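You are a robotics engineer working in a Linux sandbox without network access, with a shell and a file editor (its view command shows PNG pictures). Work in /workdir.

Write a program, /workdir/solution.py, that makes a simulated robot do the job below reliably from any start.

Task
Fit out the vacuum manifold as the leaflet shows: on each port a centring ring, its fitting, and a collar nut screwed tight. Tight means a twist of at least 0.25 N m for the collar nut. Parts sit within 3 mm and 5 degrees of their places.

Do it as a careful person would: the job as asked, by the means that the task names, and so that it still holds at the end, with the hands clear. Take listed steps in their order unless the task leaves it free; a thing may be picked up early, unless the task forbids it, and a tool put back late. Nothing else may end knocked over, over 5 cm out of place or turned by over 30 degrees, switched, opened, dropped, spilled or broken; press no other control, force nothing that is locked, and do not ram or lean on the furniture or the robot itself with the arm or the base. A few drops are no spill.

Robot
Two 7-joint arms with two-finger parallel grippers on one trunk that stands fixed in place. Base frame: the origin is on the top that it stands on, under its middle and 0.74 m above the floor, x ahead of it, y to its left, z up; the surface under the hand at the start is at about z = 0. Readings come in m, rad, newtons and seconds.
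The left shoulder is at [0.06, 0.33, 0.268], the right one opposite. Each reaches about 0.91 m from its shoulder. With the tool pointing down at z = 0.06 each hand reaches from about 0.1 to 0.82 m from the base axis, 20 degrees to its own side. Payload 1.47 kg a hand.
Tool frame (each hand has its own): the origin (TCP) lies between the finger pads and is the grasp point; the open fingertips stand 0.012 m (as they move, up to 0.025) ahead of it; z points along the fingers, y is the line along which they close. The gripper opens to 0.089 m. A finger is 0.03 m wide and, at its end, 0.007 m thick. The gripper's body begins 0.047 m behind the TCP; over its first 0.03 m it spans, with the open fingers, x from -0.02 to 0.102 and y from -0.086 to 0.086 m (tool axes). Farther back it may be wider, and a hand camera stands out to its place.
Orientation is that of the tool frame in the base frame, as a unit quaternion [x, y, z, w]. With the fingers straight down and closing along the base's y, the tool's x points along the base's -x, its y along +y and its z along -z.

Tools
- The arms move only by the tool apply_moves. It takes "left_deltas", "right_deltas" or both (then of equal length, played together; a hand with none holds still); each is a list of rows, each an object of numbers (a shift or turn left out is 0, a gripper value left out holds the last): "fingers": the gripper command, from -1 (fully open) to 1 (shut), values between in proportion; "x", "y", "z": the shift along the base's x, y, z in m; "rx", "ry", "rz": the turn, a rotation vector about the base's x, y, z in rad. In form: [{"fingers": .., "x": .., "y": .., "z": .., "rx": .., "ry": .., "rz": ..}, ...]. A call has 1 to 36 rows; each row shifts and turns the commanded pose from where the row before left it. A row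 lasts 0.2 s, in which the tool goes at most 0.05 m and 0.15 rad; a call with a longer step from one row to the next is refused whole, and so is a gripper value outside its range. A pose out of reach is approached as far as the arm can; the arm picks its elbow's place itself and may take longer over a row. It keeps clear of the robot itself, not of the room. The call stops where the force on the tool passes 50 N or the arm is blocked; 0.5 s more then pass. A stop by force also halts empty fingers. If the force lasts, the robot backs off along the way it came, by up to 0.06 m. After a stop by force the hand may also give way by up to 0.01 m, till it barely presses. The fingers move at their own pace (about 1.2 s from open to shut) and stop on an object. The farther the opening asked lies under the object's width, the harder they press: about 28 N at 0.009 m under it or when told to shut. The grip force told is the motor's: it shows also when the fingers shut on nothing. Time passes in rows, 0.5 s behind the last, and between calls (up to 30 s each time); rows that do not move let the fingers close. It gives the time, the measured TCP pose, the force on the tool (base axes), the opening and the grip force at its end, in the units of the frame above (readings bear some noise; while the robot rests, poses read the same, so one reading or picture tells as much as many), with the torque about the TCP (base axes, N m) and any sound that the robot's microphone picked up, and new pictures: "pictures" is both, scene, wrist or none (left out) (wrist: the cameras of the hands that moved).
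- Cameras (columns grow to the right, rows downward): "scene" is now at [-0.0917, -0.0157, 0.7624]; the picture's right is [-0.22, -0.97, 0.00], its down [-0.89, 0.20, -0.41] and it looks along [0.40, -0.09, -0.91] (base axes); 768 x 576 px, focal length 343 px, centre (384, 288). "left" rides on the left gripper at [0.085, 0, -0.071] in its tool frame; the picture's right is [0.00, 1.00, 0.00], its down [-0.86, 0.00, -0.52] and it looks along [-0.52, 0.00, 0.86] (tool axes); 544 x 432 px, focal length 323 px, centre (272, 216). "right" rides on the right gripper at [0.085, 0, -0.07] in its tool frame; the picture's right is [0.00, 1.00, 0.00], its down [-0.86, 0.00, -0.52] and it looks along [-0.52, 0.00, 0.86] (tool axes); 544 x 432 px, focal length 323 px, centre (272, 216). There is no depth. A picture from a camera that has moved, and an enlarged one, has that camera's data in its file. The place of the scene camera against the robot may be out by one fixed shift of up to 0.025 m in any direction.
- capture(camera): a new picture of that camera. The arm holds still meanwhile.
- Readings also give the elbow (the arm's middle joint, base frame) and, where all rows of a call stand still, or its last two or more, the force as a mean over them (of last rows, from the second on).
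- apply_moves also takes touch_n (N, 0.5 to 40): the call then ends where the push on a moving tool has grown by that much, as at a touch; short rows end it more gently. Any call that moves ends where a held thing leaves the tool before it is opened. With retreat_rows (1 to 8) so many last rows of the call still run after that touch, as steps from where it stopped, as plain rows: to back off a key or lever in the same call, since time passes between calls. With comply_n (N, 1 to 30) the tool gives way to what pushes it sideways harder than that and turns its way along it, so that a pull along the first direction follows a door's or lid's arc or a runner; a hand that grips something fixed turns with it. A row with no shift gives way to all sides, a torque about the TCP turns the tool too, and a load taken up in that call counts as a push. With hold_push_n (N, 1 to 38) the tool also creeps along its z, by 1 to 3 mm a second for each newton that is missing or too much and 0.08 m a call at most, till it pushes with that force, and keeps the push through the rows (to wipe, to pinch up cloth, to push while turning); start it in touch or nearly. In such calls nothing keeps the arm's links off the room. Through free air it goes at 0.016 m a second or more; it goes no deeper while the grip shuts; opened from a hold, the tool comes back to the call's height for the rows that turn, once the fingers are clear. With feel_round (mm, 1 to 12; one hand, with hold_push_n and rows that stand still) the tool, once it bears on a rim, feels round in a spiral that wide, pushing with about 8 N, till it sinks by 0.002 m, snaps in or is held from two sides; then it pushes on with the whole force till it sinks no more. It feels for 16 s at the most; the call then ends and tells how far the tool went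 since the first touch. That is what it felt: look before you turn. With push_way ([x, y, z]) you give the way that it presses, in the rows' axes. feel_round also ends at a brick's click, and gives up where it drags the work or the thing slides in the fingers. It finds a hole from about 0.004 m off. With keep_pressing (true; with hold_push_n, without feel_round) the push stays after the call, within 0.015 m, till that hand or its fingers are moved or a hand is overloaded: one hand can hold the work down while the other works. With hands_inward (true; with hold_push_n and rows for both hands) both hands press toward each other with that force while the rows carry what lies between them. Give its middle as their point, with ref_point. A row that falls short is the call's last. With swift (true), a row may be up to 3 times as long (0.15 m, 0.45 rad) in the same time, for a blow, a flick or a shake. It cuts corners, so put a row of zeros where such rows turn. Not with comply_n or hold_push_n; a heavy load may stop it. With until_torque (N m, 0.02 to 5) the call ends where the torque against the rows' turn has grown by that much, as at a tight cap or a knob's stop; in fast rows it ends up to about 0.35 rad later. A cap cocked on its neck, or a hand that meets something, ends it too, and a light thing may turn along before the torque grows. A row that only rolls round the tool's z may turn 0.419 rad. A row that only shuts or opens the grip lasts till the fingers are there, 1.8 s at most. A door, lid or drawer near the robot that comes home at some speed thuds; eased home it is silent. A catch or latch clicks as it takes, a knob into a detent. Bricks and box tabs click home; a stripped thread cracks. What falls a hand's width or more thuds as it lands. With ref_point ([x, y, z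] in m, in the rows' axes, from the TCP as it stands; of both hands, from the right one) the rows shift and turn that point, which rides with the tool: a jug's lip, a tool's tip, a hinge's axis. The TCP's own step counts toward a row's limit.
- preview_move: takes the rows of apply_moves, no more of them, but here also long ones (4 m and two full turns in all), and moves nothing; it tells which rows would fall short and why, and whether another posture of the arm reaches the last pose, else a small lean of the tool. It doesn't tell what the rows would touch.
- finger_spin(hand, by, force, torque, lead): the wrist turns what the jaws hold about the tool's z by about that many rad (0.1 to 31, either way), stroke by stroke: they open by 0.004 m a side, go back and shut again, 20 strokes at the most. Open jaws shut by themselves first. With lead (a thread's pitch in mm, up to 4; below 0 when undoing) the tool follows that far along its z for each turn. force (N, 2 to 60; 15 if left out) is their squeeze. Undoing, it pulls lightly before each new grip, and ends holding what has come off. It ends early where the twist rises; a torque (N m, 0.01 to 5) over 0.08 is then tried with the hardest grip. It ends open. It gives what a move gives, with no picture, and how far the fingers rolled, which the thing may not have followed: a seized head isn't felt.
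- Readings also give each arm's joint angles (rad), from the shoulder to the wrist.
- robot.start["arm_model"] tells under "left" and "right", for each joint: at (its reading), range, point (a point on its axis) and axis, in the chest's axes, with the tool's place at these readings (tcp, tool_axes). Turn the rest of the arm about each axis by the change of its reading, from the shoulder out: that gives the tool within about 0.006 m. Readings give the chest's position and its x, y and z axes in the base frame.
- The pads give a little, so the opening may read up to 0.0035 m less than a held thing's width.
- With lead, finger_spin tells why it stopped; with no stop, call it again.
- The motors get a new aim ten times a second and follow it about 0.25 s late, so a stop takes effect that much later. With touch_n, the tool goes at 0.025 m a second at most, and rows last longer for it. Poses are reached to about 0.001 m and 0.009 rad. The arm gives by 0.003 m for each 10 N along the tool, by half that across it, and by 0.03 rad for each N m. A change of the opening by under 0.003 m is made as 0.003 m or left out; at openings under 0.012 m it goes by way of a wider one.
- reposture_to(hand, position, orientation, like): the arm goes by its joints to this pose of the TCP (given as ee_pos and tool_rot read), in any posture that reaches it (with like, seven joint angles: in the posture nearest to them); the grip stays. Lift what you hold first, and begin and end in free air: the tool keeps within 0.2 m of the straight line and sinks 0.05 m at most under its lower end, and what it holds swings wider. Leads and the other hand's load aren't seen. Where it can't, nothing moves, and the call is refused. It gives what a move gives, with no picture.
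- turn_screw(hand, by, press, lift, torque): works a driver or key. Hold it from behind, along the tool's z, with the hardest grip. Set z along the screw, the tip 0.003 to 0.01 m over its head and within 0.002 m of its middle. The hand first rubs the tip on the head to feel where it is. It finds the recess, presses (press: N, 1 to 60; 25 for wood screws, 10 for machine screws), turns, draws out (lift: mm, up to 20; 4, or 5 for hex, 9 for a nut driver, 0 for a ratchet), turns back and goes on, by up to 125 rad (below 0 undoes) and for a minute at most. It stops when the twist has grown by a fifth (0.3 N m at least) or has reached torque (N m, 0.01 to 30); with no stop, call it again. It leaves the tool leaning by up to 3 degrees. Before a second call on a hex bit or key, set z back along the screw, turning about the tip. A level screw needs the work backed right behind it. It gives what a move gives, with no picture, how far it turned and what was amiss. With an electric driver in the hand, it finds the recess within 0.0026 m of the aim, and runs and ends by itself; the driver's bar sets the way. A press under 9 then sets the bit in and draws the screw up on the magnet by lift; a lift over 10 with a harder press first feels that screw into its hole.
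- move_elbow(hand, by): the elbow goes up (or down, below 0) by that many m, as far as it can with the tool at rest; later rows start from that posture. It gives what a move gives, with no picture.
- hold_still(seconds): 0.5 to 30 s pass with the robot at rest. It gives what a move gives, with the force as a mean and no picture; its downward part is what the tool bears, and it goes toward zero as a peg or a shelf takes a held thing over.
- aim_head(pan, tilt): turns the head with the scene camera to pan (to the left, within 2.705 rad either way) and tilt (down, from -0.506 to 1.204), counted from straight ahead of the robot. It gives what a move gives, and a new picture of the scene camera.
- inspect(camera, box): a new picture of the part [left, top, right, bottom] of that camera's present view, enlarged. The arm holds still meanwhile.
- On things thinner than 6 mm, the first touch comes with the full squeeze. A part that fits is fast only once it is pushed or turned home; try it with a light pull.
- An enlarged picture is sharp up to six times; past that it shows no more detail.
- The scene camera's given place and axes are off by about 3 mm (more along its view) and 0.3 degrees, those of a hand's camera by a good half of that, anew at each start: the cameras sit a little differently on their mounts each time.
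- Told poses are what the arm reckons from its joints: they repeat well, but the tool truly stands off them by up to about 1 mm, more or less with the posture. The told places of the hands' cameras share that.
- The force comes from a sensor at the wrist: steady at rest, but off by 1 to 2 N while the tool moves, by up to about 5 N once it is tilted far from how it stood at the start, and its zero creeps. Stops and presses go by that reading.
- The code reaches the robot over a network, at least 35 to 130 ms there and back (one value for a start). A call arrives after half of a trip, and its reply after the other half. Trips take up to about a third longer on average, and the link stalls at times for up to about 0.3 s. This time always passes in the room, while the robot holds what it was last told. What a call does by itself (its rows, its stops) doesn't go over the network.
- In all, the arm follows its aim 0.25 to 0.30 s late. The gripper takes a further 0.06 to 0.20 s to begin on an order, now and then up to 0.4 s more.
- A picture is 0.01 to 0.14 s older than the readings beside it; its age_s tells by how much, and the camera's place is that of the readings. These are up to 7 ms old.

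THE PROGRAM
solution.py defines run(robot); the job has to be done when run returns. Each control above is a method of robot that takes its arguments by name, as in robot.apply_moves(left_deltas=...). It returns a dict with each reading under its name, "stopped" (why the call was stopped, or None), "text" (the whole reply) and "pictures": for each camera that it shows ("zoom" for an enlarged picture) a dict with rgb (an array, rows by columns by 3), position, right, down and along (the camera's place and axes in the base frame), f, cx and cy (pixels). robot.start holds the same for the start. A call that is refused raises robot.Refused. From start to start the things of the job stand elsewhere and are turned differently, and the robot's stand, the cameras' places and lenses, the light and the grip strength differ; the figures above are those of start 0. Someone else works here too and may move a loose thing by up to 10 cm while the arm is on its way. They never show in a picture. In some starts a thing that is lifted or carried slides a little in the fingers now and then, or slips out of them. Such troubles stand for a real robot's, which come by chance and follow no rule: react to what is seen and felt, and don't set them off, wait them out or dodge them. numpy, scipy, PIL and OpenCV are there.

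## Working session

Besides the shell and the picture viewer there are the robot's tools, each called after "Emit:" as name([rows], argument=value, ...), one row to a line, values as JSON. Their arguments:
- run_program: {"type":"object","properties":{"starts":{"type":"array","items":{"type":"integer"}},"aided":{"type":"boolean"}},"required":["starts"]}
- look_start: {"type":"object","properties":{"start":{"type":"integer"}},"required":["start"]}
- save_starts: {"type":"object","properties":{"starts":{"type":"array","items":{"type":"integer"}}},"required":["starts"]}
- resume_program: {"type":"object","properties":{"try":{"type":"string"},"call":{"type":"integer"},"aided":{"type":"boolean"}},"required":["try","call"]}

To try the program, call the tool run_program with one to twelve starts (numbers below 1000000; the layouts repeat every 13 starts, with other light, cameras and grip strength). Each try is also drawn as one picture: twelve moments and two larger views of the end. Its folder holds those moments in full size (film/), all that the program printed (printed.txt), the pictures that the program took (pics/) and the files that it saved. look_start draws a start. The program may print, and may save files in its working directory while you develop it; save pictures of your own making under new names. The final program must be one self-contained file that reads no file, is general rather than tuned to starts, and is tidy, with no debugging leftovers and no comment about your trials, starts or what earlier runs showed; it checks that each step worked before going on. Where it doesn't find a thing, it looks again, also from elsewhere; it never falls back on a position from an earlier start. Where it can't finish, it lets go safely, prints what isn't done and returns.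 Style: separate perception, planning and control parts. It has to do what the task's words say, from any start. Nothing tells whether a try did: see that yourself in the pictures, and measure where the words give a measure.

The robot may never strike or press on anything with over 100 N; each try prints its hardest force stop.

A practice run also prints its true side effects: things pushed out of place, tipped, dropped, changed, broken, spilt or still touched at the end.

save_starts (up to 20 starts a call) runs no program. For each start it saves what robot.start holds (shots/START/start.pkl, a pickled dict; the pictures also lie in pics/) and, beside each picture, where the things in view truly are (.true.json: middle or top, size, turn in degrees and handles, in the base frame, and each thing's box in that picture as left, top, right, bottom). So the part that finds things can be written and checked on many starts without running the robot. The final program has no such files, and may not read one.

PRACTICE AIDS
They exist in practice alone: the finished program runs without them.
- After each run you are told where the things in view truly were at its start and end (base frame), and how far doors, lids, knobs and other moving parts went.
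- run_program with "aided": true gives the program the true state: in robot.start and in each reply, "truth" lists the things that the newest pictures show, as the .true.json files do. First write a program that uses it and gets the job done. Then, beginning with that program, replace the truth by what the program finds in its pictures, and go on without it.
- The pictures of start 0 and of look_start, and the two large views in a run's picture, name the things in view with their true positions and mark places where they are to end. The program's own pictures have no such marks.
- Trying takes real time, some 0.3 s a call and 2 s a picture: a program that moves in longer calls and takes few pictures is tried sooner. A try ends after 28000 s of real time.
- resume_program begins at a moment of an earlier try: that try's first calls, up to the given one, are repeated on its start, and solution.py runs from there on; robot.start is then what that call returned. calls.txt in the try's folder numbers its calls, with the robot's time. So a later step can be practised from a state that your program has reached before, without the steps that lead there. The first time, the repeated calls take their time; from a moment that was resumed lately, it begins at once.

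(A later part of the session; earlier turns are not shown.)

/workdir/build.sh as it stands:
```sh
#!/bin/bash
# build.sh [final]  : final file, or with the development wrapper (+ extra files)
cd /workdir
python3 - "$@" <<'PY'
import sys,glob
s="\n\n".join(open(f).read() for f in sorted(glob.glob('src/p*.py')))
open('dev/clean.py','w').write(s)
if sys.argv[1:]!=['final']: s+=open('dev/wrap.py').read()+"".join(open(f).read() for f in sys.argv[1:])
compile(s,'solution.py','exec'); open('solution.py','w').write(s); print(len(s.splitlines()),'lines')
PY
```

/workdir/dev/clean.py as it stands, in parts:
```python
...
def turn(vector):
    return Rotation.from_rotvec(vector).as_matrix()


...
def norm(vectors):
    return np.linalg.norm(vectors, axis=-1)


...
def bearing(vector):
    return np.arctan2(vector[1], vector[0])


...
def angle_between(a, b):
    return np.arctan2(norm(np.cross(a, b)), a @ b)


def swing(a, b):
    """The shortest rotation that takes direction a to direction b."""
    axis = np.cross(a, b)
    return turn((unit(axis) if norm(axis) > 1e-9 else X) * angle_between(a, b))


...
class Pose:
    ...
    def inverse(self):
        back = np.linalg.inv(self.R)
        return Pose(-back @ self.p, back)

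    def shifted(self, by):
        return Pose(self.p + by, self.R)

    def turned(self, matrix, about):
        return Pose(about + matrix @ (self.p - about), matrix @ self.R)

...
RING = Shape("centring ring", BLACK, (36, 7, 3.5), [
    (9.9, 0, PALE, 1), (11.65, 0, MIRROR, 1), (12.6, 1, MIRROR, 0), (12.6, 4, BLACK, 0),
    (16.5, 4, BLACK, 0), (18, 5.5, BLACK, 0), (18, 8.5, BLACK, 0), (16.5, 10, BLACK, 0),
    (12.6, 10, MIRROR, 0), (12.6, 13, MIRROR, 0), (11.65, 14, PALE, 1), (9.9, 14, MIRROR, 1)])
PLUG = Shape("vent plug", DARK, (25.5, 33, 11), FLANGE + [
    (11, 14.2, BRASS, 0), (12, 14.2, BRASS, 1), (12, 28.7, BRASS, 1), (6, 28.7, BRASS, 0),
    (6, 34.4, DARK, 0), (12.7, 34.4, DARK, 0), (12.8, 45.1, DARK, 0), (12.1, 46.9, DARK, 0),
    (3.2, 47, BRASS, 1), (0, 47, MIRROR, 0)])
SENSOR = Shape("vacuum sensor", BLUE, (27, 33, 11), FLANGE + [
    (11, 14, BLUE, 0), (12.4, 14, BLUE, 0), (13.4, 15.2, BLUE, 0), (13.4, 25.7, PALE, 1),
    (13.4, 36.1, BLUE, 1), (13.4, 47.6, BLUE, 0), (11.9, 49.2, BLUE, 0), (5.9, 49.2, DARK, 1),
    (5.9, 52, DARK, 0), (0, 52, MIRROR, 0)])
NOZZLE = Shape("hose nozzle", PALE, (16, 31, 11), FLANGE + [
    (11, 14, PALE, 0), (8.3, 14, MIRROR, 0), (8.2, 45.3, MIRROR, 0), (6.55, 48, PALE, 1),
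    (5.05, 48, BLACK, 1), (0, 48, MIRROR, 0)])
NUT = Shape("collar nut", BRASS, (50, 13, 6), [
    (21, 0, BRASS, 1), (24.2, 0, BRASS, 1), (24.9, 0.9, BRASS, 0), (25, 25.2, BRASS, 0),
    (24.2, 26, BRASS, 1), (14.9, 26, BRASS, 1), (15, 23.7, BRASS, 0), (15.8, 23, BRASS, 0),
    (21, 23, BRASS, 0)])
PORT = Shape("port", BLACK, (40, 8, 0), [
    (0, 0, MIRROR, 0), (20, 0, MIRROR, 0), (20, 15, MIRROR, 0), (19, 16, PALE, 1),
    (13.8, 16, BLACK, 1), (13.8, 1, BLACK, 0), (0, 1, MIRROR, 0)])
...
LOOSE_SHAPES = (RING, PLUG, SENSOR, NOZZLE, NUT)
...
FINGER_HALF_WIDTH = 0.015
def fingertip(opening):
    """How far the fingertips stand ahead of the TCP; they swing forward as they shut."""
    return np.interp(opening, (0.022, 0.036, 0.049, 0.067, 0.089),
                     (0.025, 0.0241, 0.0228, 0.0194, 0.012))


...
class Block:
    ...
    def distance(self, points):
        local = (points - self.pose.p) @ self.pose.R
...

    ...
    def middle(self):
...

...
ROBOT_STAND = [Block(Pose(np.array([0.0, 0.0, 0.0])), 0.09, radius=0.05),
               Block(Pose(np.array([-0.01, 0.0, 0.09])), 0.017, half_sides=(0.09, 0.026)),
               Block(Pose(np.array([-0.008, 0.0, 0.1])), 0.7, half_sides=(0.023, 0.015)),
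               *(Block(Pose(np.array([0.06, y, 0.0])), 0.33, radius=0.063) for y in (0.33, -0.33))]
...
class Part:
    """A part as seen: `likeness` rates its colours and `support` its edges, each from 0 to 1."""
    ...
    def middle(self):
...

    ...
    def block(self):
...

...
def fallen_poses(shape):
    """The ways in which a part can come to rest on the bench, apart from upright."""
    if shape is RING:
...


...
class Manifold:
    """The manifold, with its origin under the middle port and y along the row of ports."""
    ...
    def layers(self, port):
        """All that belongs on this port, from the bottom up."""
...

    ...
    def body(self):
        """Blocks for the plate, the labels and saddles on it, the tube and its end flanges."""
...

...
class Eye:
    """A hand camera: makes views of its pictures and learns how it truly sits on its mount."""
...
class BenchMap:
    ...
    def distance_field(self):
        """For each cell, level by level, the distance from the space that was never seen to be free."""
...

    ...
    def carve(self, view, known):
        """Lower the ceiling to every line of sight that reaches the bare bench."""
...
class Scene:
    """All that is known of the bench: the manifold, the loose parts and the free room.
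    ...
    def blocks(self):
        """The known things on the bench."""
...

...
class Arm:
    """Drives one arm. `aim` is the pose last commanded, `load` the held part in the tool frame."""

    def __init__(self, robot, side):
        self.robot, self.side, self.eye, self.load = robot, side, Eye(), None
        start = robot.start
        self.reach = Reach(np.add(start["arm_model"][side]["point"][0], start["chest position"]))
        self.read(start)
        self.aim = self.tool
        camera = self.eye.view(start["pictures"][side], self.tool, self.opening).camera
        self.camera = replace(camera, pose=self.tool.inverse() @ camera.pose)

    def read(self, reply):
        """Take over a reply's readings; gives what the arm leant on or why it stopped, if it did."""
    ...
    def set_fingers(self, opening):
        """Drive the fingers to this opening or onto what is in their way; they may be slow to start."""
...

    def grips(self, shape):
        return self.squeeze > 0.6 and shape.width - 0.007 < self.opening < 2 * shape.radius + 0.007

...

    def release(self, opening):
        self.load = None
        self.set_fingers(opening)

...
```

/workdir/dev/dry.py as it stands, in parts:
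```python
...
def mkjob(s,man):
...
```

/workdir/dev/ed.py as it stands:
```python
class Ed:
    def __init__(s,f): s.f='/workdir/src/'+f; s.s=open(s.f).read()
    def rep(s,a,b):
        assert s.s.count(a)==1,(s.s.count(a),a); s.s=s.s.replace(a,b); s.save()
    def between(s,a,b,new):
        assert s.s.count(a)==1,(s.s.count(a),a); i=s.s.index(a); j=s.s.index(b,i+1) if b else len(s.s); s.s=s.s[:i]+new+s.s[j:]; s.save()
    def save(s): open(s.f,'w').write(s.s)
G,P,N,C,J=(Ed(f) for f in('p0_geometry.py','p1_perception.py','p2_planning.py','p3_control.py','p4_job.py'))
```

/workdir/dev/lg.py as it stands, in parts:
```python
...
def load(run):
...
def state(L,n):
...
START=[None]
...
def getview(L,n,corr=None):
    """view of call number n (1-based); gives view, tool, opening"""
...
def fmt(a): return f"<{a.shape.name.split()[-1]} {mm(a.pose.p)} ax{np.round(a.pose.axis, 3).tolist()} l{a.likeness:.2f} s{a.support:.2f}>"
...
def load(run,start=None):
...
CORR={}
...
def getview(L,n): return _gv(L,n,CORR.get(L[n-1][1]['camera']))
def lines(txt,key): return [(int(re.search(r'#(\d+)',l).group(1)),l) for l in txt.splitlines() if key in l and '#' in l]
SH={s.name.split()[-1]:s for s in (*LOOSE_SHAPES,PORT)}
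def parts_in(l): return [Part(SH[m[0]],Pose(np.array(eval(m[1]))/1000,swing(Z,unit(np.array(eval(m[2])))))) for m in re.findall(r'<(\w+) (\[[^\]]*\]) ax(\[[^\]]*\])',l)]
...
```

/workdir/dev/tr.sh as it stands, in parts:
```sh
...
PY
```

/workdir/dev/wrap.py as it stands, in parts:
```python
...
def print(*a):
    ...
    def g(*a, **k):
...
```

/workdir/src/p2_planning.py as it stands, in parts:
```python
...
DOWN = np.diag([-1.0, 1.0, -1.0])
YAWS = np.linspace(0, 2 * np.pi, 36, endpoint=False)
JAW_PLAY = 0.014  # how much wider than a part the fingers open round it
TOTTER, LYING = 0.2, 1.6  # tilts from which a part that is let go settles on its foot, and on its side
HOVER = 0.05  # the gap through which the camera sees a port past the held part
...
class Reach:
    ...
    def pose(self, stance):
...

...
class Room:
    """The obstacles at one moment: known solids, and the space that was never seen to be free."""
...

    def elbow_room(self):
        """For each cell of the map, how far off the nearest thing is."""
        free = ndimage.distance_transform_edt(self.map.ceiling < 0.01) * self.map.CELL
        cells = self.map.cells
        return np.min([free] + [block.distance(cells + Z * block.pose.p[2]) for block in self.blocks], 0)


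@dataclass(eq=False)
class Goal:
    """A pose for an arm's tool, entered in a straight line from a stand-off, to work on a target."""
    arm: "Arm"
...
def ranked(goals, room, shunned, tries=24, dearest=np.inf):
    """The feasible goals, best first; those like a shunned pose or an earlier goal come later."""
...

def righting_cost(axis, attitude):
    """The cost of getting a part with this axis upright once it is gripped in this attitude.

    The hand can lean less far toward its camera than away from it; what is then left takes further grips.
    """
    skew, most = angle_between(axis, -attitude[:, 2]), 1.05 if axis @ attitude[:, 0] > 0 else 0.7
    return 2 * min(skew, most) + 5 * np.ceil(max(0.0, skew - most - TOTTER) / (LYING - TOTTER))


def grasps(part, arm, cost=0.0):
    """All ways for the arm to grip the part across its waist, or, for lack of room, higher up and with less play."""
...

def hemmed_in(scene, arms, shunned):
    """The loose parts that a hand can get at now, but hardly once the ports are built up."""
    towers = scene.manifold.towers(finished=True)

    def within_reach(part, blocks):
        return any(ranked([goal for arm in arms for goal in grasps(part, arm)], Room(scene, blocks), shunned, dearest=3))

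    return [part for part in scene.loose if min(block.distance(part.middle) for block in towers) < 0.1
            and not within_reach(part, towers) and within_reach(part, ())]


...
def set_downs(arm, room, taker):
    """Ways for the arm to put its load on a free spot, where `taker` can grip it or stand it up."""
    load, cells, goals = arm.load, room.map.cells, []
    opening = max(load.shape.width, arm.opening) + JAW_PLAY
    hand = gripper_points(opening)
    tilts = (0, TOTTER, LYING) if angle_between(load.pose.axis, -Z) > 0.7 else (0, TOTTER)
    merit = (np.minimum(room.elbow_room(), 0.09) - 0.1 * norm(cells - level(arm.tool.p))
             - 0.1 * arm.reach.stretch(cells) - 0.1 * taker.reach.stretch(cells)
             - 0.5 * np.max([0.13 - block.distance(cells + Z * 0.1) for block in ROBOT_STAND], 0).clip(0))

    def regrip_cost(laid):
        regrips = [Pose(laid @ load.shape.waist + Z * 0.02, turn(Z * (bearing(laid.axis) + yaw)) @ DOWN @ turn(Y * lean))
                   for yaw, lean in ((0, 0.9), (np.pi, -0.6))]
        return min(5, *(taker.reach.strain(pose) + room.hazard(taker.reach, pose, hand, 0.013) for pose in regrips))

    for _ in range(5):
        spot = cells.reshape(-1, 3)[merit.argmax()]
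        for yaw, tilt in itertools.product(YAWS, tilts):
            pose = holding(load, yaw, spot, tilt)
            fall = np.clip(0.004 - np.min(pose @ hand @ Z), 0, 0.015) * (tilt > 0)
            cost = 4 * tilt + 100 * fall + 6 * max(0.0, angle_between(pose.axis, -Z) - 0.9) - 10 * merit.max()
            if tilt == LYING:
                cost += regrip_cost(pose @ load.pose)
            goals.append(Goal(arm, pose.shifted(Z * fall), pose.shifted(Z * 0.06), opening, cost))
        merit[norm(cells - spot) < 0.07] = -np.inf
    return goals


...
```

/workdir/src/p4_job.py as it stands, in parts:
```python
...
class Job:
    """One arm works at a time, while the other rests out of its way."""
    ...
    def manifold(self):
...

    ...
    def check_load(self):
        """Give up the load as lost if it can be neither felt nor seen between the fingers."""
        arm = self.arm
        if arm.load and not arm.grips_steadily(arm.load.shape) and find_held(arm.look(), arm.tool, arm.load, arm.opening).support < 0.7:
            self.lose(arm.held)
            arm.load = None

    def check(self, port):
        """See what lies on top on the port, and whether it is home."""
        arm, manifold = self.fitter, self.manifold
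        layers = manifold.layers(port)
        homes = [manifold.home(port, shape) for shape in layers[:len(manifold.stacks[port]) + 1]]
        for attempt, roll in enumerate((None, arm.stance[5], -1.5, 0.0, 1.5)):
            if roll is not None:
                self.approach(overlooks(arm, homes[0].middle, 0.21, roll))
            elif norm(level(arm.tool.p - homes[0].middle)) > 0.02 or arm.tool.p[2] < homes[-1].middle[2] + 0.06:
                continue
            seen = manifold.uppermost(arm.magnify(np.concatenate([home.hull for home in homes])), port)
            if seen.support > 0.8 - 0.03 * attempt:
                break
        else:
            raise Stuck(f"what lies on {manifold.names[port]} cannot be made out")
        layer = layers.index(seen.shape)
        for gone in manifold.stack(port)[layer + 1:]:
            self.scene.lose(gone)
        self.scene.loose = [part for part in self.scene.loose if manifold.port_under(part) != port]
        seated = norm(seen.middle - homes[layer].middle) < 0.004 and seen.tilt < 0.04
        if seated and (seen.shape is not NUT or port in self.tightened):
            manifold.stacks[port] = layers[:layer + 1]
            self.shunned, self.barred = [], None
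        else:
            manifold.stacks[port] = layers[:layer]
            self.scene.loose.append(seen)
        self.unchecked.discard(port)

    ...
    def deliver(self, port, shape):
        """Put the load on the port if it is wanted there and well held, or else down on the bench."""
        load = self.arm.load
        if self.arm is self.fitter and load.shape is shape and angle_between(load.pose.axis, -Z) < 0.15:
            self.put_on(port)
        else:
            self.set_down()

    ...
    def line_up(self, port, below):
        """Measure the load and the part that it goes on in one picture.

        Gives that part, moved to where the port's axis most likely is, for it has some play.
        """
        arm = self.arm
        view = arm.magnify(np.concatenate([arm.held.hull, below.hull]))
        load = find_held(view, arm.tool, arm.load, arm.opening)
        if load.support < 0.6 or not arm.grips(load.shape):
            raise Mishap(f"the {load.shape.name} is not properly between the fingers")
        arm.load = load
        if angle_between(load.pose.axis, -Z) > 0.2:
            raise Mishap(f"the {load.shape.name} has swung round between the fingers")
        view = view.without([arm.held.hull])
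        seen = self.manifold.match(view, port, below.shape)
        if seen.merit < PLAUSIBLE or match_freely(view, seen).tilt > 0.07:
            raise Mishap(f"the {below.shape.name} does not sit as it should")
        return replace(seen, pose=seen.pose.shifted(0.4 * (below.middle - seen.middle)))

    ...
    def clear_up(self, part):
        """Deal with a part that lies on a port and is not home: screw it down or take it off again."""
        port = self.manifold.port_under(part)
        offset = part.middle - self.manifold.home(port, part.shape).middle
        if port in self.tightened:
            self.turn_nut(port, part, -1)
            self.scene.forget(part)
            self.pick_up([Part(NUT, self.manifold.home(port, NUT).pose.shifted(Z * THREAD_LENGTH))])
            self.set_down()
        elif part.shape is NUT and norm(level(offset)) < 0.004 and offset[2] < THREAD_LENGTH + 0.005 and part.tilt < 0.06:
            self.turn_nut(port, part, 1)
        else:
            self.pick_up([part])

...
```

```bash
cd /workdir && cat > dev/feas.py <<'E'
# share of parts that have rolled against something and can still be gripped
exec(open('/workdir/dev/lg.py').read()); args=sys.argv[1:]
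__name__='x'; exec(open('/workdir/dev/dry.py').read())
job=mkjob(11,[0.26,-0.108,0]); job.scene.map.ceiling[95:]=0.28; job.scene.map.distances=job.scene.map.distance_field()
job.manifold.stacks=[[PORT,RING,PLUG],[PORT,RING],[PORT,RING]]
obst={'manifold':job.manifold.body(),'post':ROBOT_STAND[:1],'base':ROBOT_STAND[3:]}
for where in args:
  for shape,ks in ((PLUG,(1,17)),(NOZZLE,(1,17)),(RING,(0,14)),(NUT,(0,17))):
    rng=np.random.default_rng(2); ok=[]; bad=[]; t0=time.time()
    for t in range(20):
        while True:
            p=Part(shape,fallen_poses(shape)[rng.integers(*ks)].shifted(np.array([rng.uniform(.0,.4),rng.uniform(-.4,.33),0])))
            if 0<min(b.distance(p.hull).min() for b in obst[where])<0.004 and min(b.distance(p.middle) for b in obst[where])>0.007: break
        job.scene.loose=[p]; g=next(ranked([g for a in job.arms for g in grasps(p,a)],Room(job.scene),[]),None)
        if g: ok.append(g.cost)
        else: bad.append((*np.round(p.middle[:2]*1000).astype(int).tolist(),round(float(bearing(p.pose.axis)),1)))
    print(where,shape.name,len(ok),'of 20, cost',np.round(np.median(ok),1),f'{(time.time()-t0)/20:.1f}s',bad[:4])
E
(python3 dev/feas.py manifold > /tmp/o1 2>&1 & python3 dev/feas.py post base > /tmp/o2 2>&1; wait); cat /tmp/o1 /tmp/o2
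```

```text
manifold vent plug 8 of 20, cost 3.1 0.4s [(197, -222, -0.4), (275, 40, 3.1), (198, -17, 3.1), (322, -168, 2.7)]
manifold hose nozzle 8 of 20, cost 3.4 0.3s [(197, -222, -0.4), (215, -235, 1.6), (201, -59, -0.8), (289, 45, -0.8)]
manifold centring ring 3 of 20, cost 2.9 0.4s [(310, -168, 1.6), (285, -259, 0.0), (263, 40, 0.8), (211, -174, 2.4)]
manifold collar nut 11 of 20, cost 6.4 0.3s [(230, 51, 2.7), (317, -104, -1.6), (201, -59, -1.2), (320, -243, 0.8)]
post vent plug 8 of 20, cost 3.3 0.3s [(61, 38, 2.0), (66, -19, 1.2), (32, 69, -1.2), (15, -78, 1.2)]
post hose nozzle 8 of 20, cost 3.5 0.3s [(61, 38, 2.0), (54, -45, 1.6), (66, -19, 1.2), (55, -34, 1.2)]
post centring ring 3 of 20, cost 2.2 0.5s [(14, 67, 2.1), (54, -45, 1.2), (63, -16, 2.4), (32, -63, 1.0)]
post collar nut 5 of 20, cost 2.8 0.4s [(9, 65, -2.0), (72, 33, -0.4), (14, 67, -2.0), (63, -16, 2.7)]
base vent plug 8 of 20, cost 3.2 0.2s [(147, -353, -2.7), (29, -247, -1.2), (24, 256, 2.7), (19, -251, -1.2)]
base hose nozzle 8 of 20, cost 3.4 0.2s [(95, 254, 2.7), (12, 270, -0.4), (136, 297, -2.7), (77, 245, 1.2)]
base centring ring 1 of 20, cost 3.0 0.3s [(72, -251, -2.1), (119, -390, 3.1), (28, 261, 0.8), (133, -346, 2.4)]
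base collar nut 5 of 20, cost 3.1 0.3s [(59, -247, 2.0), (147, -296, 2.4), (119, -390, -1.2), (37, 241, -2.7)]
```

```bash
cd /workdir && cat > /tmp/e.py <<'E'
exec(open('/workdir/dev/ed.py').read())
N.between("def righting_cost","def hemmed_in",'''def righting_cost(axis):
    """The cost of getting a part upright that is gripped with this axis in the tool frame.

    The hand can lean less far toward its camera than away from it; what is then left takes further grips.
    """
    slant, skew, most = abs(axis[1]), angle_between(axis, -Z), 1.05 if axis[0] > 0 else 0.7
    if slant > ASKEW:
        return 12 - 2 * slant
    further_grips = np.ceil(max(0.0, skew - most - TOTTER) / (LYING - TOTTER))
    return 6 * slant + (skew > WELL_HELD) + 2 * min(skew, most) + 5 * further_grips


def grasps(part, arm, cost=0.0):
    """All ways for the arm to grip the part; the best go squarely across its waist."""
    axis, top = part.pose.axis, max(SENSOR.height, part.hull[:, 2].max())
    yaws = YAWS if abs(axis[2]) > 0.98 else bearing(axis) + YAWS[::2]
    leans = (-0.1, 0.1, *np.linspace(-1, 1, 9)) if part.tilt < TOTTER else np.linspace(-1, 1, 17)
    for yaw, lean in itertools.product(yaws, leans):
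        attitude = turn(Z * yaw) @ DOWN @ turn(Y * lean)
        effort = 2 * abs(lean) + righting_cost(axis @ attitude)
        for pose, lowest, opening, penalty in holds(part, attitude):
            for retreat in [Z, pose.axis / pose.axis[2]] if lean else [Z]:
                yield Goal(arm, pose, pose.shifted((top + 0.015 - lowest) * retreat), opening, cost + effort + penalty, part)


def holds(part, attitude):
    """Tool poses round the part in this attitude, each with the fingers' lowest height, their opening and a cost.

    For lack of room the fingers may open less wide and sit higher up or off the middle.
    """
    shape, axis, hull = part.shape, part.pose.axis, part.hull
    slant, inverted, tip = abs(axis @ attitude[:, 1]), axis[2] < -0.9, fingertip(shape.width)
    centre = part.middle if inverted or slant > ASKEW else part.pose @ shape.waist
    width = 2 * np.max(abs((hull - centre) @ attitude[:, 1])) if inverted or slant > 0.2 else shape.width
    corners = np.array([(-FINGER_HALF_WIDTH, 0, tip), (FINGER_HALF_WIDTH, 0, tip)]) @ attitude.T
    usual = 0.008 * np.clip(4 * attitude[2, 0], -1, 1)
    for aside, penalty in ((usual, 0), (usual, 1), (-0.01, 2), (0.01, 2)):
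        point = centre + attitude @ (aside, 0, shape.overlap - tip)
        if slant < ASKEW:  # clear of a fitting's flange
            point += axis * max(0.0, np.max((centre - point - corners) @ axis) - 0.016)
        lowest = point[2] + corners[:, 2].min()
        rise = max(0.0, 0.0025 - lowest, (penalty == 1) * min(0.008 * axis[2], hull[:, 2].max() - lowest - 0.011))
        if -rise * attitude[2, 2] < shape.overlap + 0.003 * abs(axis[2]):
            yield Pose(point + Z * rise, attitude), lowest + rise, width + JAW_PLAY / (2 if penalty else 1), penalty


''')
N.rep("TOTTER, LYING =","WELL_HELD = 0.15  # the most by which a load that is to be fitted may lean in the hand\nASKEW = 0.5  # from this share of its axis along their line on, the jaws do not turn a part square\nTOTTER, LYING =")
N.rep("    tilts = (0, TOTTER, LYING) if angle_between(load.pose.axis, -Z) > 0.7 else (0, TOTTER)\n",
"    tilts = [0, TOTTER] if abs(load.pose.axis[1]) < ASKEW else []\n    if angle_between(load.pose.axis, -Z) > 0.5:\n        tilts.append(LYING)\n")
N.between("    def elbow_room","\n\n@dataclass",'''    def elbow_room(self):
        """For each cell of the map, how far off the nearest thing is; tall things count as nearer."""
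        cells, unseen = self.map.cells, self.map.distances
        known = [block.distance(cells + Z * block.pose.p[2]) for block in self.blocks]
        return np.min([unseen[..., 0], unseen[..., 15] - 0.05, *known], 0)
''')
N.rep("shunned, dearest=3))","shunned, dearest=4))")
C.between("    def grips(self, shape):","    def release(",'''    def grips(self):
        return self.squeeze > 0.6 and self.opening > self.span - 0.007

    def grips_steadily(self):
        before = self.opening
        self.read(self.robot.hold_still(seconds=0.5))
        return self.grips() and abs(self.opening - before) < 0.001

    def grip(self, part):
        """Shut the fingers on the part; a rubber ring is only nipped, so that it stays round."""
        shape, pose = part.shape, self.tool.inverse() @ part.pose
        askew = abs(pose.axis[1]) > ASKEW
        self.span = min(shape.width, shape.height) if askew else shape.width
        for _ in range(4):
            self.set_fingers(self.span - 0.0042 if shape is RING else 0)
            if self.grips_steadily():
                break
            self.set_fingers(max(self.opening, self.span) + 0.003)
        else:
            return False
        if not askew:
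            pose = pose.turned(swing(pose.axis, pose.axis * (1, 0, 1)), pose @ shape.waist)
            pose = pose.shifted(-Y * (pose @ shape.waist))
        self.load = Part(shape, pose)
        return True

''')
C.rep('''`load` the held part in the tool frame."""''','''`load` the held part in the tool frame
    and `span` its width between the fingers."""''')
C.rep("        self.robot, self.side, self.eye, self.load = robot, side, Eye(), None\n","        self.robot, self.side, self.eye = robot, side, Eye()\n        self.load, self.span = None, 0.0\n")
J.rep("arm.grips_steadily(arm.load.shape)","arm.grips_steadily()")
J.rep("arm.grips(load.shape)","arm.grips()")
J.rep("-Z) < 0.15:","-Z) < WELL_HELD:")
E
python3 /tmp/e.py && bash build.sh && (python3 dev/feas.py manifold > /tmp/o1 2>&1 & python3 dev/feas.py post > /tmp/o2 2>&1; wait); cat /tmp/o1 /tmp/o2
```

```text
1892 lines
manifold vent plug 20 of 20, cost 9.2 2.1s []
manifold hose nozzle 20 of 20, cost 10.2 2.4s []
manifold centring ring 20 of 20, cost 8.0 3.3s []
manifold collar nut 20 of 20, cost 8.4 1.2s []
post vent plug 20 of 20, cost 10.4 2.3s []
post hose nozzle 20 of 20, cost 9.3 1.8s []
post centring ring 20 of 20, cost 8.2 4.1s []
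post collar nut 20 of 20, cost 7.2 1.3s []
```

```bash
cd /workdir && ls dev; head -30 dev/h2.py; tail -3 runs/027_start32/calls.txt; tail -3 runs/027_start33/calls.txt; grep -h "calibrate\|study_ports" runs/027_start3[23]/trace.txt | cut -c1-150; bash dev/tr.sh 27 32 212 240 | cut -c1-140
```

```text
base.py
clean.py
drops.py
dry.py
ed.py
errs.py
errs2.py
errs3.py
feas.py
final_v1.py
fk.py
gmap.py
grips.py
h1.py
h2.py
h3.py
keys.py
kin.py
lg.py
lineups.pkl
m1.py
m2.py
m3.py
m4.py
m5.py
m6.py
news.py
nuts.py
posture.py
regrasp.py
replay.py
t1.py
t2.py
t3.py
tr.sh
upper.py
vis.py
wrap.py

def _run(robot):
    arm=Arm(robot,"left")
    def go(rows):
        t=_T[0]; s=arm.read(robot.apply_moves(left_deltas=rows)); return f"{arm.opening*1000:.1f}/{arm.squeeze:.0f}({_T[0]-t:.1f}){'!' if s else ''}"
    def still():
        arm.read(robot.hold_still(seconds=0.5)); return f"={arm.opening*1000:.1f}/{arm.squeeze:.1f}"
    F=arm.finger_row
    for name,seq in (("direct",[[31]]),("38,31",[[38],[31]]),("38,34.5,31",[[38,34.5,31]]),("33",[[33]]),("direct",[[31]]),("35.5,32",[[35.5,32]])):
        out=[]
        for k in range(7):
            s="".join(go([F(o/1000) for o in rows]) for rows in seq)+still()
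            p=[t for t in _LOG[-1][2].get("truth",[]) if norm(level(np.array(t["centre"])-arm.tool.p))<0.03]
            out.append(s); go([F(0.05)])
        print("-",name," ".join(out),[t["centre"] for t in p])
230 373.6 s inspect
231 374.6 s preview_move
232 379.8 s apply_moves
351 650.1 s inspect
352 651.1 s preview_move
353 656.1 s apply_moves
[15 #15] > study_ports right
[44 #33]    calibrate <pose [208.1, -159.9, 0.0]> -> <pose [210.3, -159.3, 0.0]> n10 [-0.9, 0.1, 2.2] [0.7, -0.9, -0.2]
[44 #33] > study_ports left
[92 #56]    calibrate <pose [210.3, -159.3, 0.0]> -> <pose [209.2, -159.3, 0.0]> n11 [0.4, 1.1, -1.9] [-2.1, -0.6, -0.6]
[15 #16] > study_ports right
[37 #30]    calibrate <pose [259.5, -107.8, 0.0]> -> <pose [259.5, -108.1, 0.0]> n10 [-0.4, 0.1, 0.3] [0.6, 0.6, 0.5]
[37 #30] > study_ports left
[68 #47]    calibrate <pose [259.5, -108.1, 0.0]> -> <pose [259.8, -108.1, 0.0]> n10 [-0.7, -0.6, 3.3] [2.4, -0.7, -0.2]
212 INJECT 14/20 <ring [249,70,66] ax[0.00,-0.01,1.0]>
~X ring.
216 find_held <pose [247,69,98]> <ring [13,0.0,28] ax[-0.48,0.0,-0.87]> 0.0325 -> <ring [9.4,0.5,28] ax[-0.06,0.0,-0.99] l1.00 s0.12> 
216 > lose <ring [249,70,66] ax[0.00,-0.01,1.0]>
218 look  -> . -ring
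220 go left [157,78,330] st[-1.2,0.27,0.33,0.0,0.0,-2.2] c0.00> 
230 look  -> . +<ring [216,-20,7.3] ax[0.13,0.62,0.77] l0.93 s0.99> cpu6.8
230 > pick_up [<ring [216,-20,7.3] ax[0.13,0.62,0.77] l0.93 s0.99>]
Stopped: no hand can get at the centring ring.
230 > finish 
Not done: the centring ring on HOSE,the vent plug on VENT,the vacuum sensor on GAUGE,the hose nozzle on HOSE,the collar nut on VENT,the coll
sim 379.8 real 462 cpu 81 calls 232 pics 77
```

```bash
cd /workdir && cat > dev/mkresume.py <<'E'
# mkresume.py RUN:START:CALL ... -> dev/h4.py, which restores the job's memory at these calls
exec(open('/workdir/dev/lg.py').read()); import base64,zlib
out={}
for rs in sys.argv[1:]:
    run,s,upto=map(int,rs.split(':')); st,L,txt=load(run,s); sc=Scene(); ev={}; tight=set(); astray={}
    for n,l in lines(txt,''): ev.setdefault(n,[]).append(l)
    homes={int(l.split('uppermost ')[1][0]):np.r_[eval(l.split('home')[1].split(' cpu')[0]),0]/1000 for n,l in lines(txt,' uppermost ')}
    mid=np.array(eval(lines(txt,' calibrate ')[-1][1].split('-> <pose ')[1].split('>')[0]))/1000
    sc.manifold=m=Manifold(Pose(mid,turn(Z*(bearing(homes[0]-mid)-np.pi/2)))); m.label_scores=np.eye(3)
    for n in range(1,upto+1):
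        for l in ev.get(n,[]):
            if ' look ' in l:
                for p in parts_in(l): sc.loose=[q for q in sc.loose if norm(q.middle-p.middle)>0.03]+[p]
                k=max(j for j in range(1,n+1) if L[j-1][0]=='capture'); sc.map.carve(getview(L,k)[0],[b.hull for b in sc.blocks()])
            if (' grip ' in l and 'True' in l) or '> lose' in l:
                p=parts_in(l)[0]; sc.loose=[q for q in sc.loose if norm(q.middle-p.middle)>0.02]
                if '> lose' in l: astray[p.shape.name.split()[-1]]=p.middle
            if ' spin ' in l and 'True' in l: tight.add(int([x for k,x in lines(txt,'> turn_nut') if k<n][-1].split('turn_nut ')[1][0]))
            if ' uppermost ' in l:
                port=int(l.split('uppermost ')[1][0]); p=parts_in(l)[0]; m.stacks[port]=m.layers(port)[:m.layers(port).index(p.shape)+(p.shape is not NUT or port in tight)]
    out[state(L,upto)['time_s']]=dict(corr=dict(CORR),man=(m.pose.p,m.pose.R),stacks=[len(x) for x in m.stacks],ceiling=sc.map.ceiling,tight=tight,astray=astray,loose=[(p.shape.name.split()[-1],p.pose.p,p.pose.R) for p in sc.loose])
    print(rs,[len(x) for x in m.stacks],[fmt(p)[:30] for p in sc.loose])
open('/workdir/dev/h4.py','w').write(f'''
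import base64, zlib
_MEM = pickle.loads(zlib.decompress(base64.b64decode({base64.b64encode(zlib.compress(pickle.dumps(out)))!r})))
_init = Job.__init__
def _resumed(job, robot):
    _init(job, robot); t = robot.start["time_s"]; sc = job.scene
    if t < 1: return
    d = _MEM[min(_MEM, key=lambda k: abs(k - t))]; SH = {{s.name.split()[-1]: s for s in LOOSE_SHAPES}}
    sc.manifold = m = Manifold(Pose(*d["man"])); m.label_scores = np.eye(3); m.stacks = [m.layers(p)[:k] for p, k in enumerate(d["stacks"])]
    sc.map.ceiling = d["ceiling"]; sc.loose = [Part(SH[s], Pose(p, R), 0.8, 0.8) for s, p, R in d["loose"]]; job.tightened = d["tight"]
    sc.astray = {{SH[s]: p for s, p in d["astray"].items()}} | {{p.shape: p.middle for p in sc.loose if p.tilt > 0.1}}
    for arm in job.arms:
        if arm.side in d["corr"]: c = np.array(d["corr"][arm.side]) / 1000; arm.eye.correction = Pose(c[:3], turn(c[3:])); arm.eye.calibrated = True
Job.__init__ = _resumed
''')
E
python3 dev/mkresume.py 27:32:232 27:33:353 && bash build.sh dev/h4.py
```

```text
27:32:232 [2, 2, 1] ['<plug [348.0, 129.1, 0.0] ax[0', '<nut [360.4, -182.2, 0.0] ax[0', '<sensor [312.2, -47.3, 0.0] ax', '<nut [323.7, -342.0, -0.0] ax[', '<nozzle [76.6, -159.8, 0.0] ax', '<nut [244.8, -366.1, -0.0] ax[', '<ring [216.4, -20.0, 7.3] ax[0']
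27:33:353 [4, 2, 2] ['<nut [498.7, -358.8, 0.0] ax[0', '<sensor [64.6, -13.3, 19.5] ax', '<nozzle [90.2, -89.5, 19.4] ax']
1906 lines
```

Emit:
resume_program(try="027_start33", call=353, aided=true)

```text
start 33: the program ran to its end; ended at 1248 s after 261 calls; force stops 0; side effects: none; picture: runs/028_start33/film.png
truly, at the start (base frame, m): centring ring middle [0.35, -0.035, 0.007], turned -161.0 degrees; vent plug middle [0.363, -0.218, 0.024], turned -19.0 degrees; centring ring middle [0.359, 0.029, 0.007], turned 57.0 degrees; vacuum sensor middle [0.211, 0.076, 0.026], turned -31.0 degrees; centring ring middle [0.026, 0.097, 0.007], turned -108.0 degrees; hose nozzle middle [0.266, 0.18, 0.024], turned -34.0 degrees; collar nut middle [0.155, -0.128, 0.013], turned 26.0 degrees; collar nut middle [0.328, -0.302, 0.013], turned -35.0 degrees; collar nut middle [0.499, -0.359, 0.013], turned 167.0 degrees; leaflet middle [0.529, -0.09, 0.133], turned -94.0 degrees; stirrer gland middle [0.262, -0.469, 0.077], turned -90.0 degrees; stem thermometer middle [0.2, -0.469, 0.049], turned -90.0 degrees; paddle stirrer middle [0.475, -0.565, 0.09], turned -90.0 degrees; scrap tray middle [0.29, 0.287, 0.018], turned -90.0 degrees
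truly, at the end (base frame, m): vent plug middle [0.261, -0.017, 0.106], turned -11.0 degrees; vacuum sensor middle [0.26, -0.109, 0.108], turned -29.0 degrees; hose nozzle middle [0.26, -0.198, 0.106], turned -125.0 degrees; collar nut middle [0.26, -0.018, 0.08], turned 35.0 degrees; collar nut middle [0.26, -0.198, 0.08], turned 146.0 degrees; collar nut middle [0.26, -0.108, 0.08], turned 160.0 degrees; hand nut middle [0.26, 0.518, 0.084], turned -90.0 degrees; stirrer gland middle [0.262, -0.469, 0.077], turned -90.0 degrees; stem thermometer middle [0.2, -0.469, 0.049], turned -90.0 degrees; pump cover middle [0.26, 0.472, 0.077], turned -90.0 degrees; hand nut middle [0.26, 0.426, 0.084], turned -90.0 degrees; bearing plate middle [0.26, 0.472, 0.061], turned -90.0 degrees; thermometer pocket middle [0.138, -0.469, 0.05], turned -90.0 degrees; glass kettle middle [0.303, -0.725, 0.07], turned -90.0 degrees; gland cap middle [0.3, -0.58, 0.007], turned -90.0 degrees; head plate middle [0.152, -0.595, 0.022], turned 90.0 degrees
~the hand met something on its way.
The manifold is fitted out.
sim 1247.9 real 856 cpu 102 calls 259 pics 63
```

Emit:
resume_program(try="027_start32", call=232, aided=true)

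```text
start 32: the program ran to its end; ended at 1323 s after 543 calls; force stops 0; side effects: manifold gauge on the floor; picture: runs/029_start32/film.png
truly, at the start (base frame, m): centring ring middle [0.06, -0.08, 0.007], turned 71.0 degrees; vent plug middle [0.35, 0.132, 0.024], turned -2.0 degrees; centring ring middle [0.265, 0.029, 0.007], turned -91.0 degrees; vacuum sensor middle [0.313, -0.046, 0.026], turned 47.0 degrees; centring ring middle [0.095, 0.119, 0.007], turned -166.0 degrees; hose nozzle middle [0.079, -0.157, 0.024], turned -97.0 degrees; collar nut middle [0.326, -0.343, 0.013], turned 173.0 degrees; collar nut middle [0.243, -0.364, 0.013], turned 75.0 degrees; collar nut middle [0.362, -0.182, 0.013], turned -43.0 degrees; leaflet middle [0.535, -0.194, 0.133], turned -93.0 degrees; paddle stirrer middle [0.425, -0.615, 0.09], turned -90.0 degrees; leaflet middle [0.574, -0.775, 0.133], turned -90.0 degrees; glass kettle middle [0.253, -0.775, 0.07], turned -90.0 degrees; scrap tray middle [0.24, 0.237, 0.018], turned -90.0 degrees
truly, at the end (base frame, m): centring ring middle [0.198, -0.245, 0.083], turned 25.0 degrees; vent plug middle [0.21, -0.069, 0.106], turned -2.0 degrees; vacuum sensor middle [-0.829, 0.04, -0.724], turned -151.0 degrees; centring ring middle [0.064, -0.023, 0.007], turned -73.0 degrees; hose nozzle middle [0.297, -0.442, 0.013], turned -144.0 degrees; collar nut middle [0.21, -0.068, 0.08], turned -168.0 degrees; collar nut middle [0.33, 0.041, 0.013], turned 145.0 degrees; collar nut middle [0.362, -0.182, 0.013], turned -43.0 degrees; stirrer gland middle [0.212, -0.519, 0.077], turned -90.0 degrees; hand nut middle [0.21, 0.468, 0.084], turned -90.0 degrees; stem thermometer middle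 [0.15, -0.519, 0.049], turned -90.0 degrees; pump cover middle [0.21, 0.422, 0.077], turned -90.0 degrees; bearing plate middle [0.21, 0.422, 0.061], turned -90.0 degrees; thermometer pocket middle [0.088, -0.519, 0.05], turned -90.0 degrees; hand nut middle [0.21, 0.376, 0.084], turned -90.0 degrees; paddle stirrer middle [0.425, -0.615, 0.09], turned -90.0 degrees
~5 (right hand): the held thing left the tool; t
~9 (right hand): the held thing left the tool; t
~9 (right hand): the held thing left the tool; t
~the vacuum sensor does not sit as it should.
~something is in the fingers' way.
~1 (left hand): the held thing left the tool; th
~the right upper arm leant on something, up to 9
~4 (left hand): the arm was blocked (arm near th
~3 (left hand): the held thing left the tool; th
Stopped: no hand can get at the centring ring.
Not done: the centring ring on GAUGE, the vacuum
sim 1322.5 real 1303 cpu 210 calls 541 pics 163
```

```bash
cd /workdir && bash dev/tr.sh 29 32 0 545 confirm find_held line_up lower_onto "> put_on" "> pick_up" PREVIEW ", 330.0] st" ", 220.0] st" ", 210.0] st" | grep -v "look  -> . *\(-[a-z]*\)* *\(cpu.*\)*$" | sed 's/tcp.*op0/op0/; s/ home.*//; s/ held<.*//' | cut -c1-135
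```

```text
1 look  -> . +<nut [323,-342,-0.0] l0.80 s0.80> +<plug [348,129,0.0] l0.80 s0.80> +<nozzle [76,-159,0.0] l0.80 s0.80> +<nut [244,-366,-
10 go right [220,-1.2,30] st[1.12,0.37,0.03,-0.06,0.24,0.24] c4.51>  cpu2.3
16 grip right <ring [217,-18,9.9] ax[0.15,0.74,0.64] l0.80 s0.80> -> True op0.0325 sq2.4
17 > set_down 
19 go right [209,59,30] st[1.2,0.42,0.03,0.08,-0.41,0.19] c0.05> 
21 > lose <ring [210,59,2.5] ax[0.03,0.19,0.98]>
24 look  -> . +<ring [210,59,0.0]> -ring
26 go right [210,59,27] st[1.2,0.42,0.03,0.0,0.0,0.72] c0.02> 
32 grip right <ring [210,59,0.0]> -> True op0.0325 sq3.0
~stopped in row 5 (right hand): the held thing left the tool.
37 > lose <ring [230,16,104] ax[0.0,0.00,1.0]>
39 look  -> . +<ring [216,50,0.0] l0.98 s1.00> -ring
42 uppermost 0 -> <ring [210,-69,69] ax[-0.00,0.00,1.0] l0.96 s0.97>
45 uppermost 1 -> <ring [209,-160,70] ax[0.00,0.00,1.0] l0.98 s0.94>
48 uppermost 2 -> <port [209,-249,57] ax[-0.00,0.0,1.0] l0.97 s0.95>
50 go right [216,50,27] st[1.18,0.41,0.03,0.0,0.0,0.74] c0.07> 
61 grip right <ring [216,51,0.0] l0.98 s1.00> -> True op0.0325 sq2.6
64 go right [209,-249,99] st[0.49,0.17,0.1,0.0,0.0,0.73] c0.00> 
70 uppermost 2 -> <ring [209,-249,71] ax[-0.00,0.00,1.0] l0.99 s0.98>
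73 go right [348,129,46] st[1.01,0.54,0.05,0.0,0.0,0.73] c0.08> 
79 grip right <plug [349,131,0.0] l0.80 s0.80> -> True op0.0252 sq28.0
82 go right [209,-70,128] st[1.05,0.3,0.13,0.0,0.0,0.7] c0.00> 
96 uppermost 0 -> <plug [209,-69,82] ax[0.0,0.00,1.0] l0.98 s0.98>
98 go right [315,-40,46] st[0.85,0.39,0.05,0.0,0.0,0.72] c0.04> 
104 grip right <sensor [315,-40,0.0] l0.80 s0.80> -> True op0.0267 sq28.0
~stopped in row 9 (right hand): the held thing left the tool.
109 > lose <sensor [257,-104,114] ax[-0.00,0.00,1.0]>
112 look  -> . +<sensor [256,-65,18] ax[0.76,-0.64,-0.10] l0.95 s0.79> -sensor
115 uppermost 0 -> <plug [209,-69,83] ax[0.0,0.00,1.0] l0.98 s0.99>
118 uppermost 1 -> <ring [209,-160,70] ax[0.0,0.00,1.0] l0.97 s0.96>
121 uppermost 2 -> <ring [209,-250,70] ax[0.00,0.00,1.0] l0.98 s0.94>
124 go right [288,-92,31] st[0.8,0.33,0.03,0.5,0.03,-1.51] c4.15> 
130 grip right <sensor [256,-65,18] ax[0.75,-0.64,-0.11] l0.95 s0.79> -> True op0.0267 sq27.9
131 > set_down 
~stopped in row 9 (right hand): the held thing left the tool.
135 > lose <sensor [287,-12,59] ax[0.71,-0.45,0.53]>
140 look  -> . +<sensor [415,-113,18] ax[-0.82,0.55,-0.11] l0.96 s0.74>
142 go right [380,-90,31] st[0.64,0.4,0.03,-0.47,-0.16,1.91] c4.16> 
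148 grip right <sensor [415,-112,18] ax[-0.82,0.55,-0.1] l0.96 s0.74> -> True op0.0267 sq27.7
149 > set_down 
151 go right [332,25,45] st[0.92,0.45,0.05,0.71,-0.66,0.83] c0.46> 
153 > lose <sensor [330,35,3.8] ax[-0.03,0.19,0.98]>
156 look  -> . +<sensor [330,34,0.0]> -sensor
158 go right [330,34,46] st[0.93,0.45,0.05,0.0,0.0,0.81] c0.02> 
164 grip right <sensor [330,34,0.0]> -> True op0.0267 sq27.2
167 go right [209,-159,128] st[0.85,0.23,0.13,-0.01,0.0,0.9] c0.00> 
179 uppermost 1 -> <sensor [210,-159,81] ax[0.0,0.00,1.0] l0.94 s0.97>
187 go left [81,-159,45] st[-1.53,0.49,0.04,0.0,0.0,-1.79] c0.31> 
190 look  -> . +<ring [152,-87,0.0] l0.88 s0.97> -sensor
195 grip left <nozzle [77,-158,0.0] l0.80 s0.80> -> True op0.0159 sq27.8
201 go left [209,-249,127] st[-1.32,0.6,0.13,0.0,0.0,-2.17] c0.00> 
207 uppermost 2 -> <nozzle [208,-249,81] ax[0.00,-0.00,1.0] l0.98 s0.92>
213 go right [326,-344,29] st[-0.05,0.27,0.03,0.0,0.0,0.93] c0.23> 
219 grip right <nut [326,-343,0.0] l0.80 s0.80> -> True op0.0493 sq27.8
222 go right [209,-69,96] st[1.05,0.3,0.1,0.0,0.0,0.87] c0.00> 
239 uppermost 0 -> <nut [210,-69,72] ax[-0.00,0.00,1.0] l0.72 s0.88>
239 > turn_nut 0 <nut [210,-69,72] ax[-0.00,0.00,1.0] l0.72 s0.88> 1
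242 go right [209,-69,102] st[1.05,0.3,0.1,0.0,0.0,0.87] c0.00> 
244 STOP finger_spin the twist at the wrist rose to the torque asked for
244 spin right 25.0000 0.4500 -> True op0.0739 sq0.0
246 uppermost 0 -> <nut [210,-69,67] ax[0.00,-0.00,1.0] l0.50 s0.87>
249 go right [243,-366,29] st[-0.2,0.19,0.03,0.0,0.0,-1.72] c0.07> 
255 grip right <nut [243,-365,0.0] l0.80 s0.80> -> True op0.0496 sq27.3
259 go right [209,-159,96] st[0.85,0.23,0.1,0.0,0.0,-1.73] c0.00> 
~the vacuum sensor does not sit as it should.
262 > set_down 
264 go right [329,40,29] st[0.94,0.46,0.03,0.0,0.0,-1.64] c-0.67> 
266 > lose <nut [330,39,-0.5] ax[-0.00,-0.00,1.0]>
269 look  -> . +<nut [330,40,0.0]>
272 uppermost 1 -> <port [210,-158,57] ax[0.00,0.00,1.0] l0.96 s0.95>
274 go right [141,-89,28] st[1.25,0.25,0.03,-0.09,-0.05,2.07] c2.44>  cpu3.4
276 look  -> . +<sensor [131,-117,18] ax[-0.37,-0.92,-0.11] l0.97 s0.79>
~something is in the fingers' way.
280 go right [152,-86,31] st[1.21,0.26,0.03,-0.47,-0.18,1.94] c4.02>  cpu9.6
286 grip right <ring [154,-86,0.0] l0.88 s0.97> -> True op0.0328 sq2.8
287 > set_down 
289 go right [197,60,31] st[1.23,0.41,0.03,-0.47,-0.17,1.91] c-0.67> 
291 > lose <ring [200,60,-0.8] ax[0.0,0.00,1.0]>
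295 look  -> . +<ring [200,59,0.0]> -ring
297 go right [200,59,27] st[1.22,0.41,0.03,0.0,0.0,1.92] c0.02> 
303 grip right <ring [200,59,0.0]> -> True op0.0328 sq2.4
306 go right [209,-159,100] st[0.85,0.23,0.1,0.0,0.0,1.77] c0.00> 
316 uppermost 1 -> <ring [210,-159,71] ax[0.00,0.00,1.0] l0.98 s0.98>
325 go left [118,-149,28] st[-1.45,0.48,0.03,0.06,0.11,-0.51] c8.66>  cpu3.1
331 grip left <sensor [129,-118,18] ax[-0.37,-0.92,-0.09] l0.97 s0.79> -> True op0.0267 sq27.9
332 > set_down 
335 go left [337,-76,30] st[-0.97,0.49,0.03,0.04,0.03,-0.95] c5.78> 
~stopped in row 1 (left hand): the held thing left the tool.
338 > lose <sensor [349,-46,61] ax[-0.34,-0.94,-0.02]>
341 look  -> . +<sensor [341,-68,18] ax[-0.31,-0.94,-0.11] l0.96 s0.96> -sensor
343 go left [327,-108,31] st[-1.02,0.51,0.03,0.38,0.32,-0.87] c4.11> 
349 grip left <sensor [339,-71,18] ax[-0.31,-0.94,-0.09] l0.96 s0.96> -> True op0.0264 sq27.9
350 > set_down 
352 go left [352,-56,43] st[-0.92,0.48,0.04,-0.72,-0.66,-0.82] c0.44> 
354 > lose <sensor [351,-65,6.3] ax[-0.03,-0.19,0.98]>
357 look  -> . +<sensor [350,-68,0.0]> -sensor
360 go left [350,-68,46] st[-0.94,0.49,0.05,0.0,0.0,-0.28] c0.02> 
366 grip left <sensor [351,-69,0.0]> -> True op0.0267 sq28.4
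369 go left [209,-158,128] st[-1.27,0.51,0.13,0.0,0.0,-0.3] c0.00> 
373 heard: thud
374 heard: thud
375 uppermost 1 -> <port [209,-158,57] ax[0.00,0.00,1.0] l0.96 s0.87>
388 look  -> . +<ring [68,-24,-0.0] l0.82 s0.97> -sensor cpu6.5
390 go left [75,-37,29] st[-1.53,0.37,0.03,-0.12,0.22,0.48] c4.08>  cpu8.0
399 grip left <ring [68,-24,-0.0] l0.82 s0.97> -> True op0.0304 sq1.3
400 > set_down 
402 go left [66,-147,29] st[-1.56,0.48,0.03,0.24,-0.05,-1.76] c-0.74> 
404 > lose <ring [80,-150,-0.6] ax[-0.00,0.00,1.0]>
413 STOP apply_moves stopped in row 4 (left hand): the arm was blocked (arm near the other arm)
~the right upper arm leant on something,up to 9 N.
418 look  -> . +<ring [64,-24,0.0] l0.92 s0.95> cpu2.9
420 go left [74,-35,29] st[-1.53,0.37,0.03,-0.15,0.2,0.66] c4.03>  cpu8.4
426 grip left <ring [66,-24,0.0] l0.92 s0.95> -> True op0.0316 sq0.8
427 > set_down 
429 go left [66,-147,29] st[-1.56,0.48,0.03,0.24,-0.05,-1.76] c-0.74> 
431 > lose <ring [80,-150,-1.0] ax[0.00,0.0,1.0]>
439 STOP apply_moves stopped in row 4 (left hand): the arm was blocked (arm near the other arm)
~stopped in row 4 (left hand): the arm was blocked (arm near the other arm).
444 look  -> . +<ring [64,-24,-0.0] l0.92 s0.95> cpu3.2
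446 go left [73,-35,29] st[-1.53,0.37,0.03,-0.15,0.2,0.66] c4.03>  cpu8.3
452 grip left <ring [65,-24,-0.0] l0.92 s0.95> -> True op0.0316 sq1.1
453 > set_down 
455 go left [65,-147,29] st[-1.56,0.48,0.03,0.24,-0.05,-1.76] c-0.74> 
457 > lose <ring [80,-149,-1.3] ax[0.00,-0.00,1.0]>
472 look  -> . +<ring [64,-24,-0.0] l0.79 s0.95> cpu5.3
474 go left [73,-35,29] st[-1.53,0.37,0.03,-0.15,0.2,0.66] c4.07>  cpu8.4
480 grip left <ring [65,-23,-0.0] l0.79 s0.95> -> True op0.0319 sq0.7
481 > set_down 
483 go left [66,-147,29] st[-1.56,0.48,0.03,0.25,-0.05,-1.76] c-0.74> 
485 > lose <ring [80,-150,-1.2] ax[-0.00,0.00,1.0]>
499 look  -> . +<ring [64,-24,0.0] l0.78 s0.97> cpu3.6
501 go left [73,-35,29] st[-1.53,0.37,0.03,-0.15,0.2,0.66] c4.05>  cpu8.9
507 grip left <ring [64,-24,0.0] l0.78 s0.97> -> True op0.0313 sq1.9
~stopped in row 3 (left hand): the held thing left the tool.
510 > lose <ring [70,-31,36] ax[0.00,0.00,1.0]>
538 look  -> . +<ring [63,-23,0.0] l0.93 s0.96> cpu7.7
Stopped: no hand can get at the centring ring.
538 > finish 
Not done: the centring ring on GAUGE,the vacuum sensor on GAUGE,the collar nut on GAUGE,the collar nut on HOSE.
sim 1322.5 real 1303 cpu 210 calls 541 pics 163
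```

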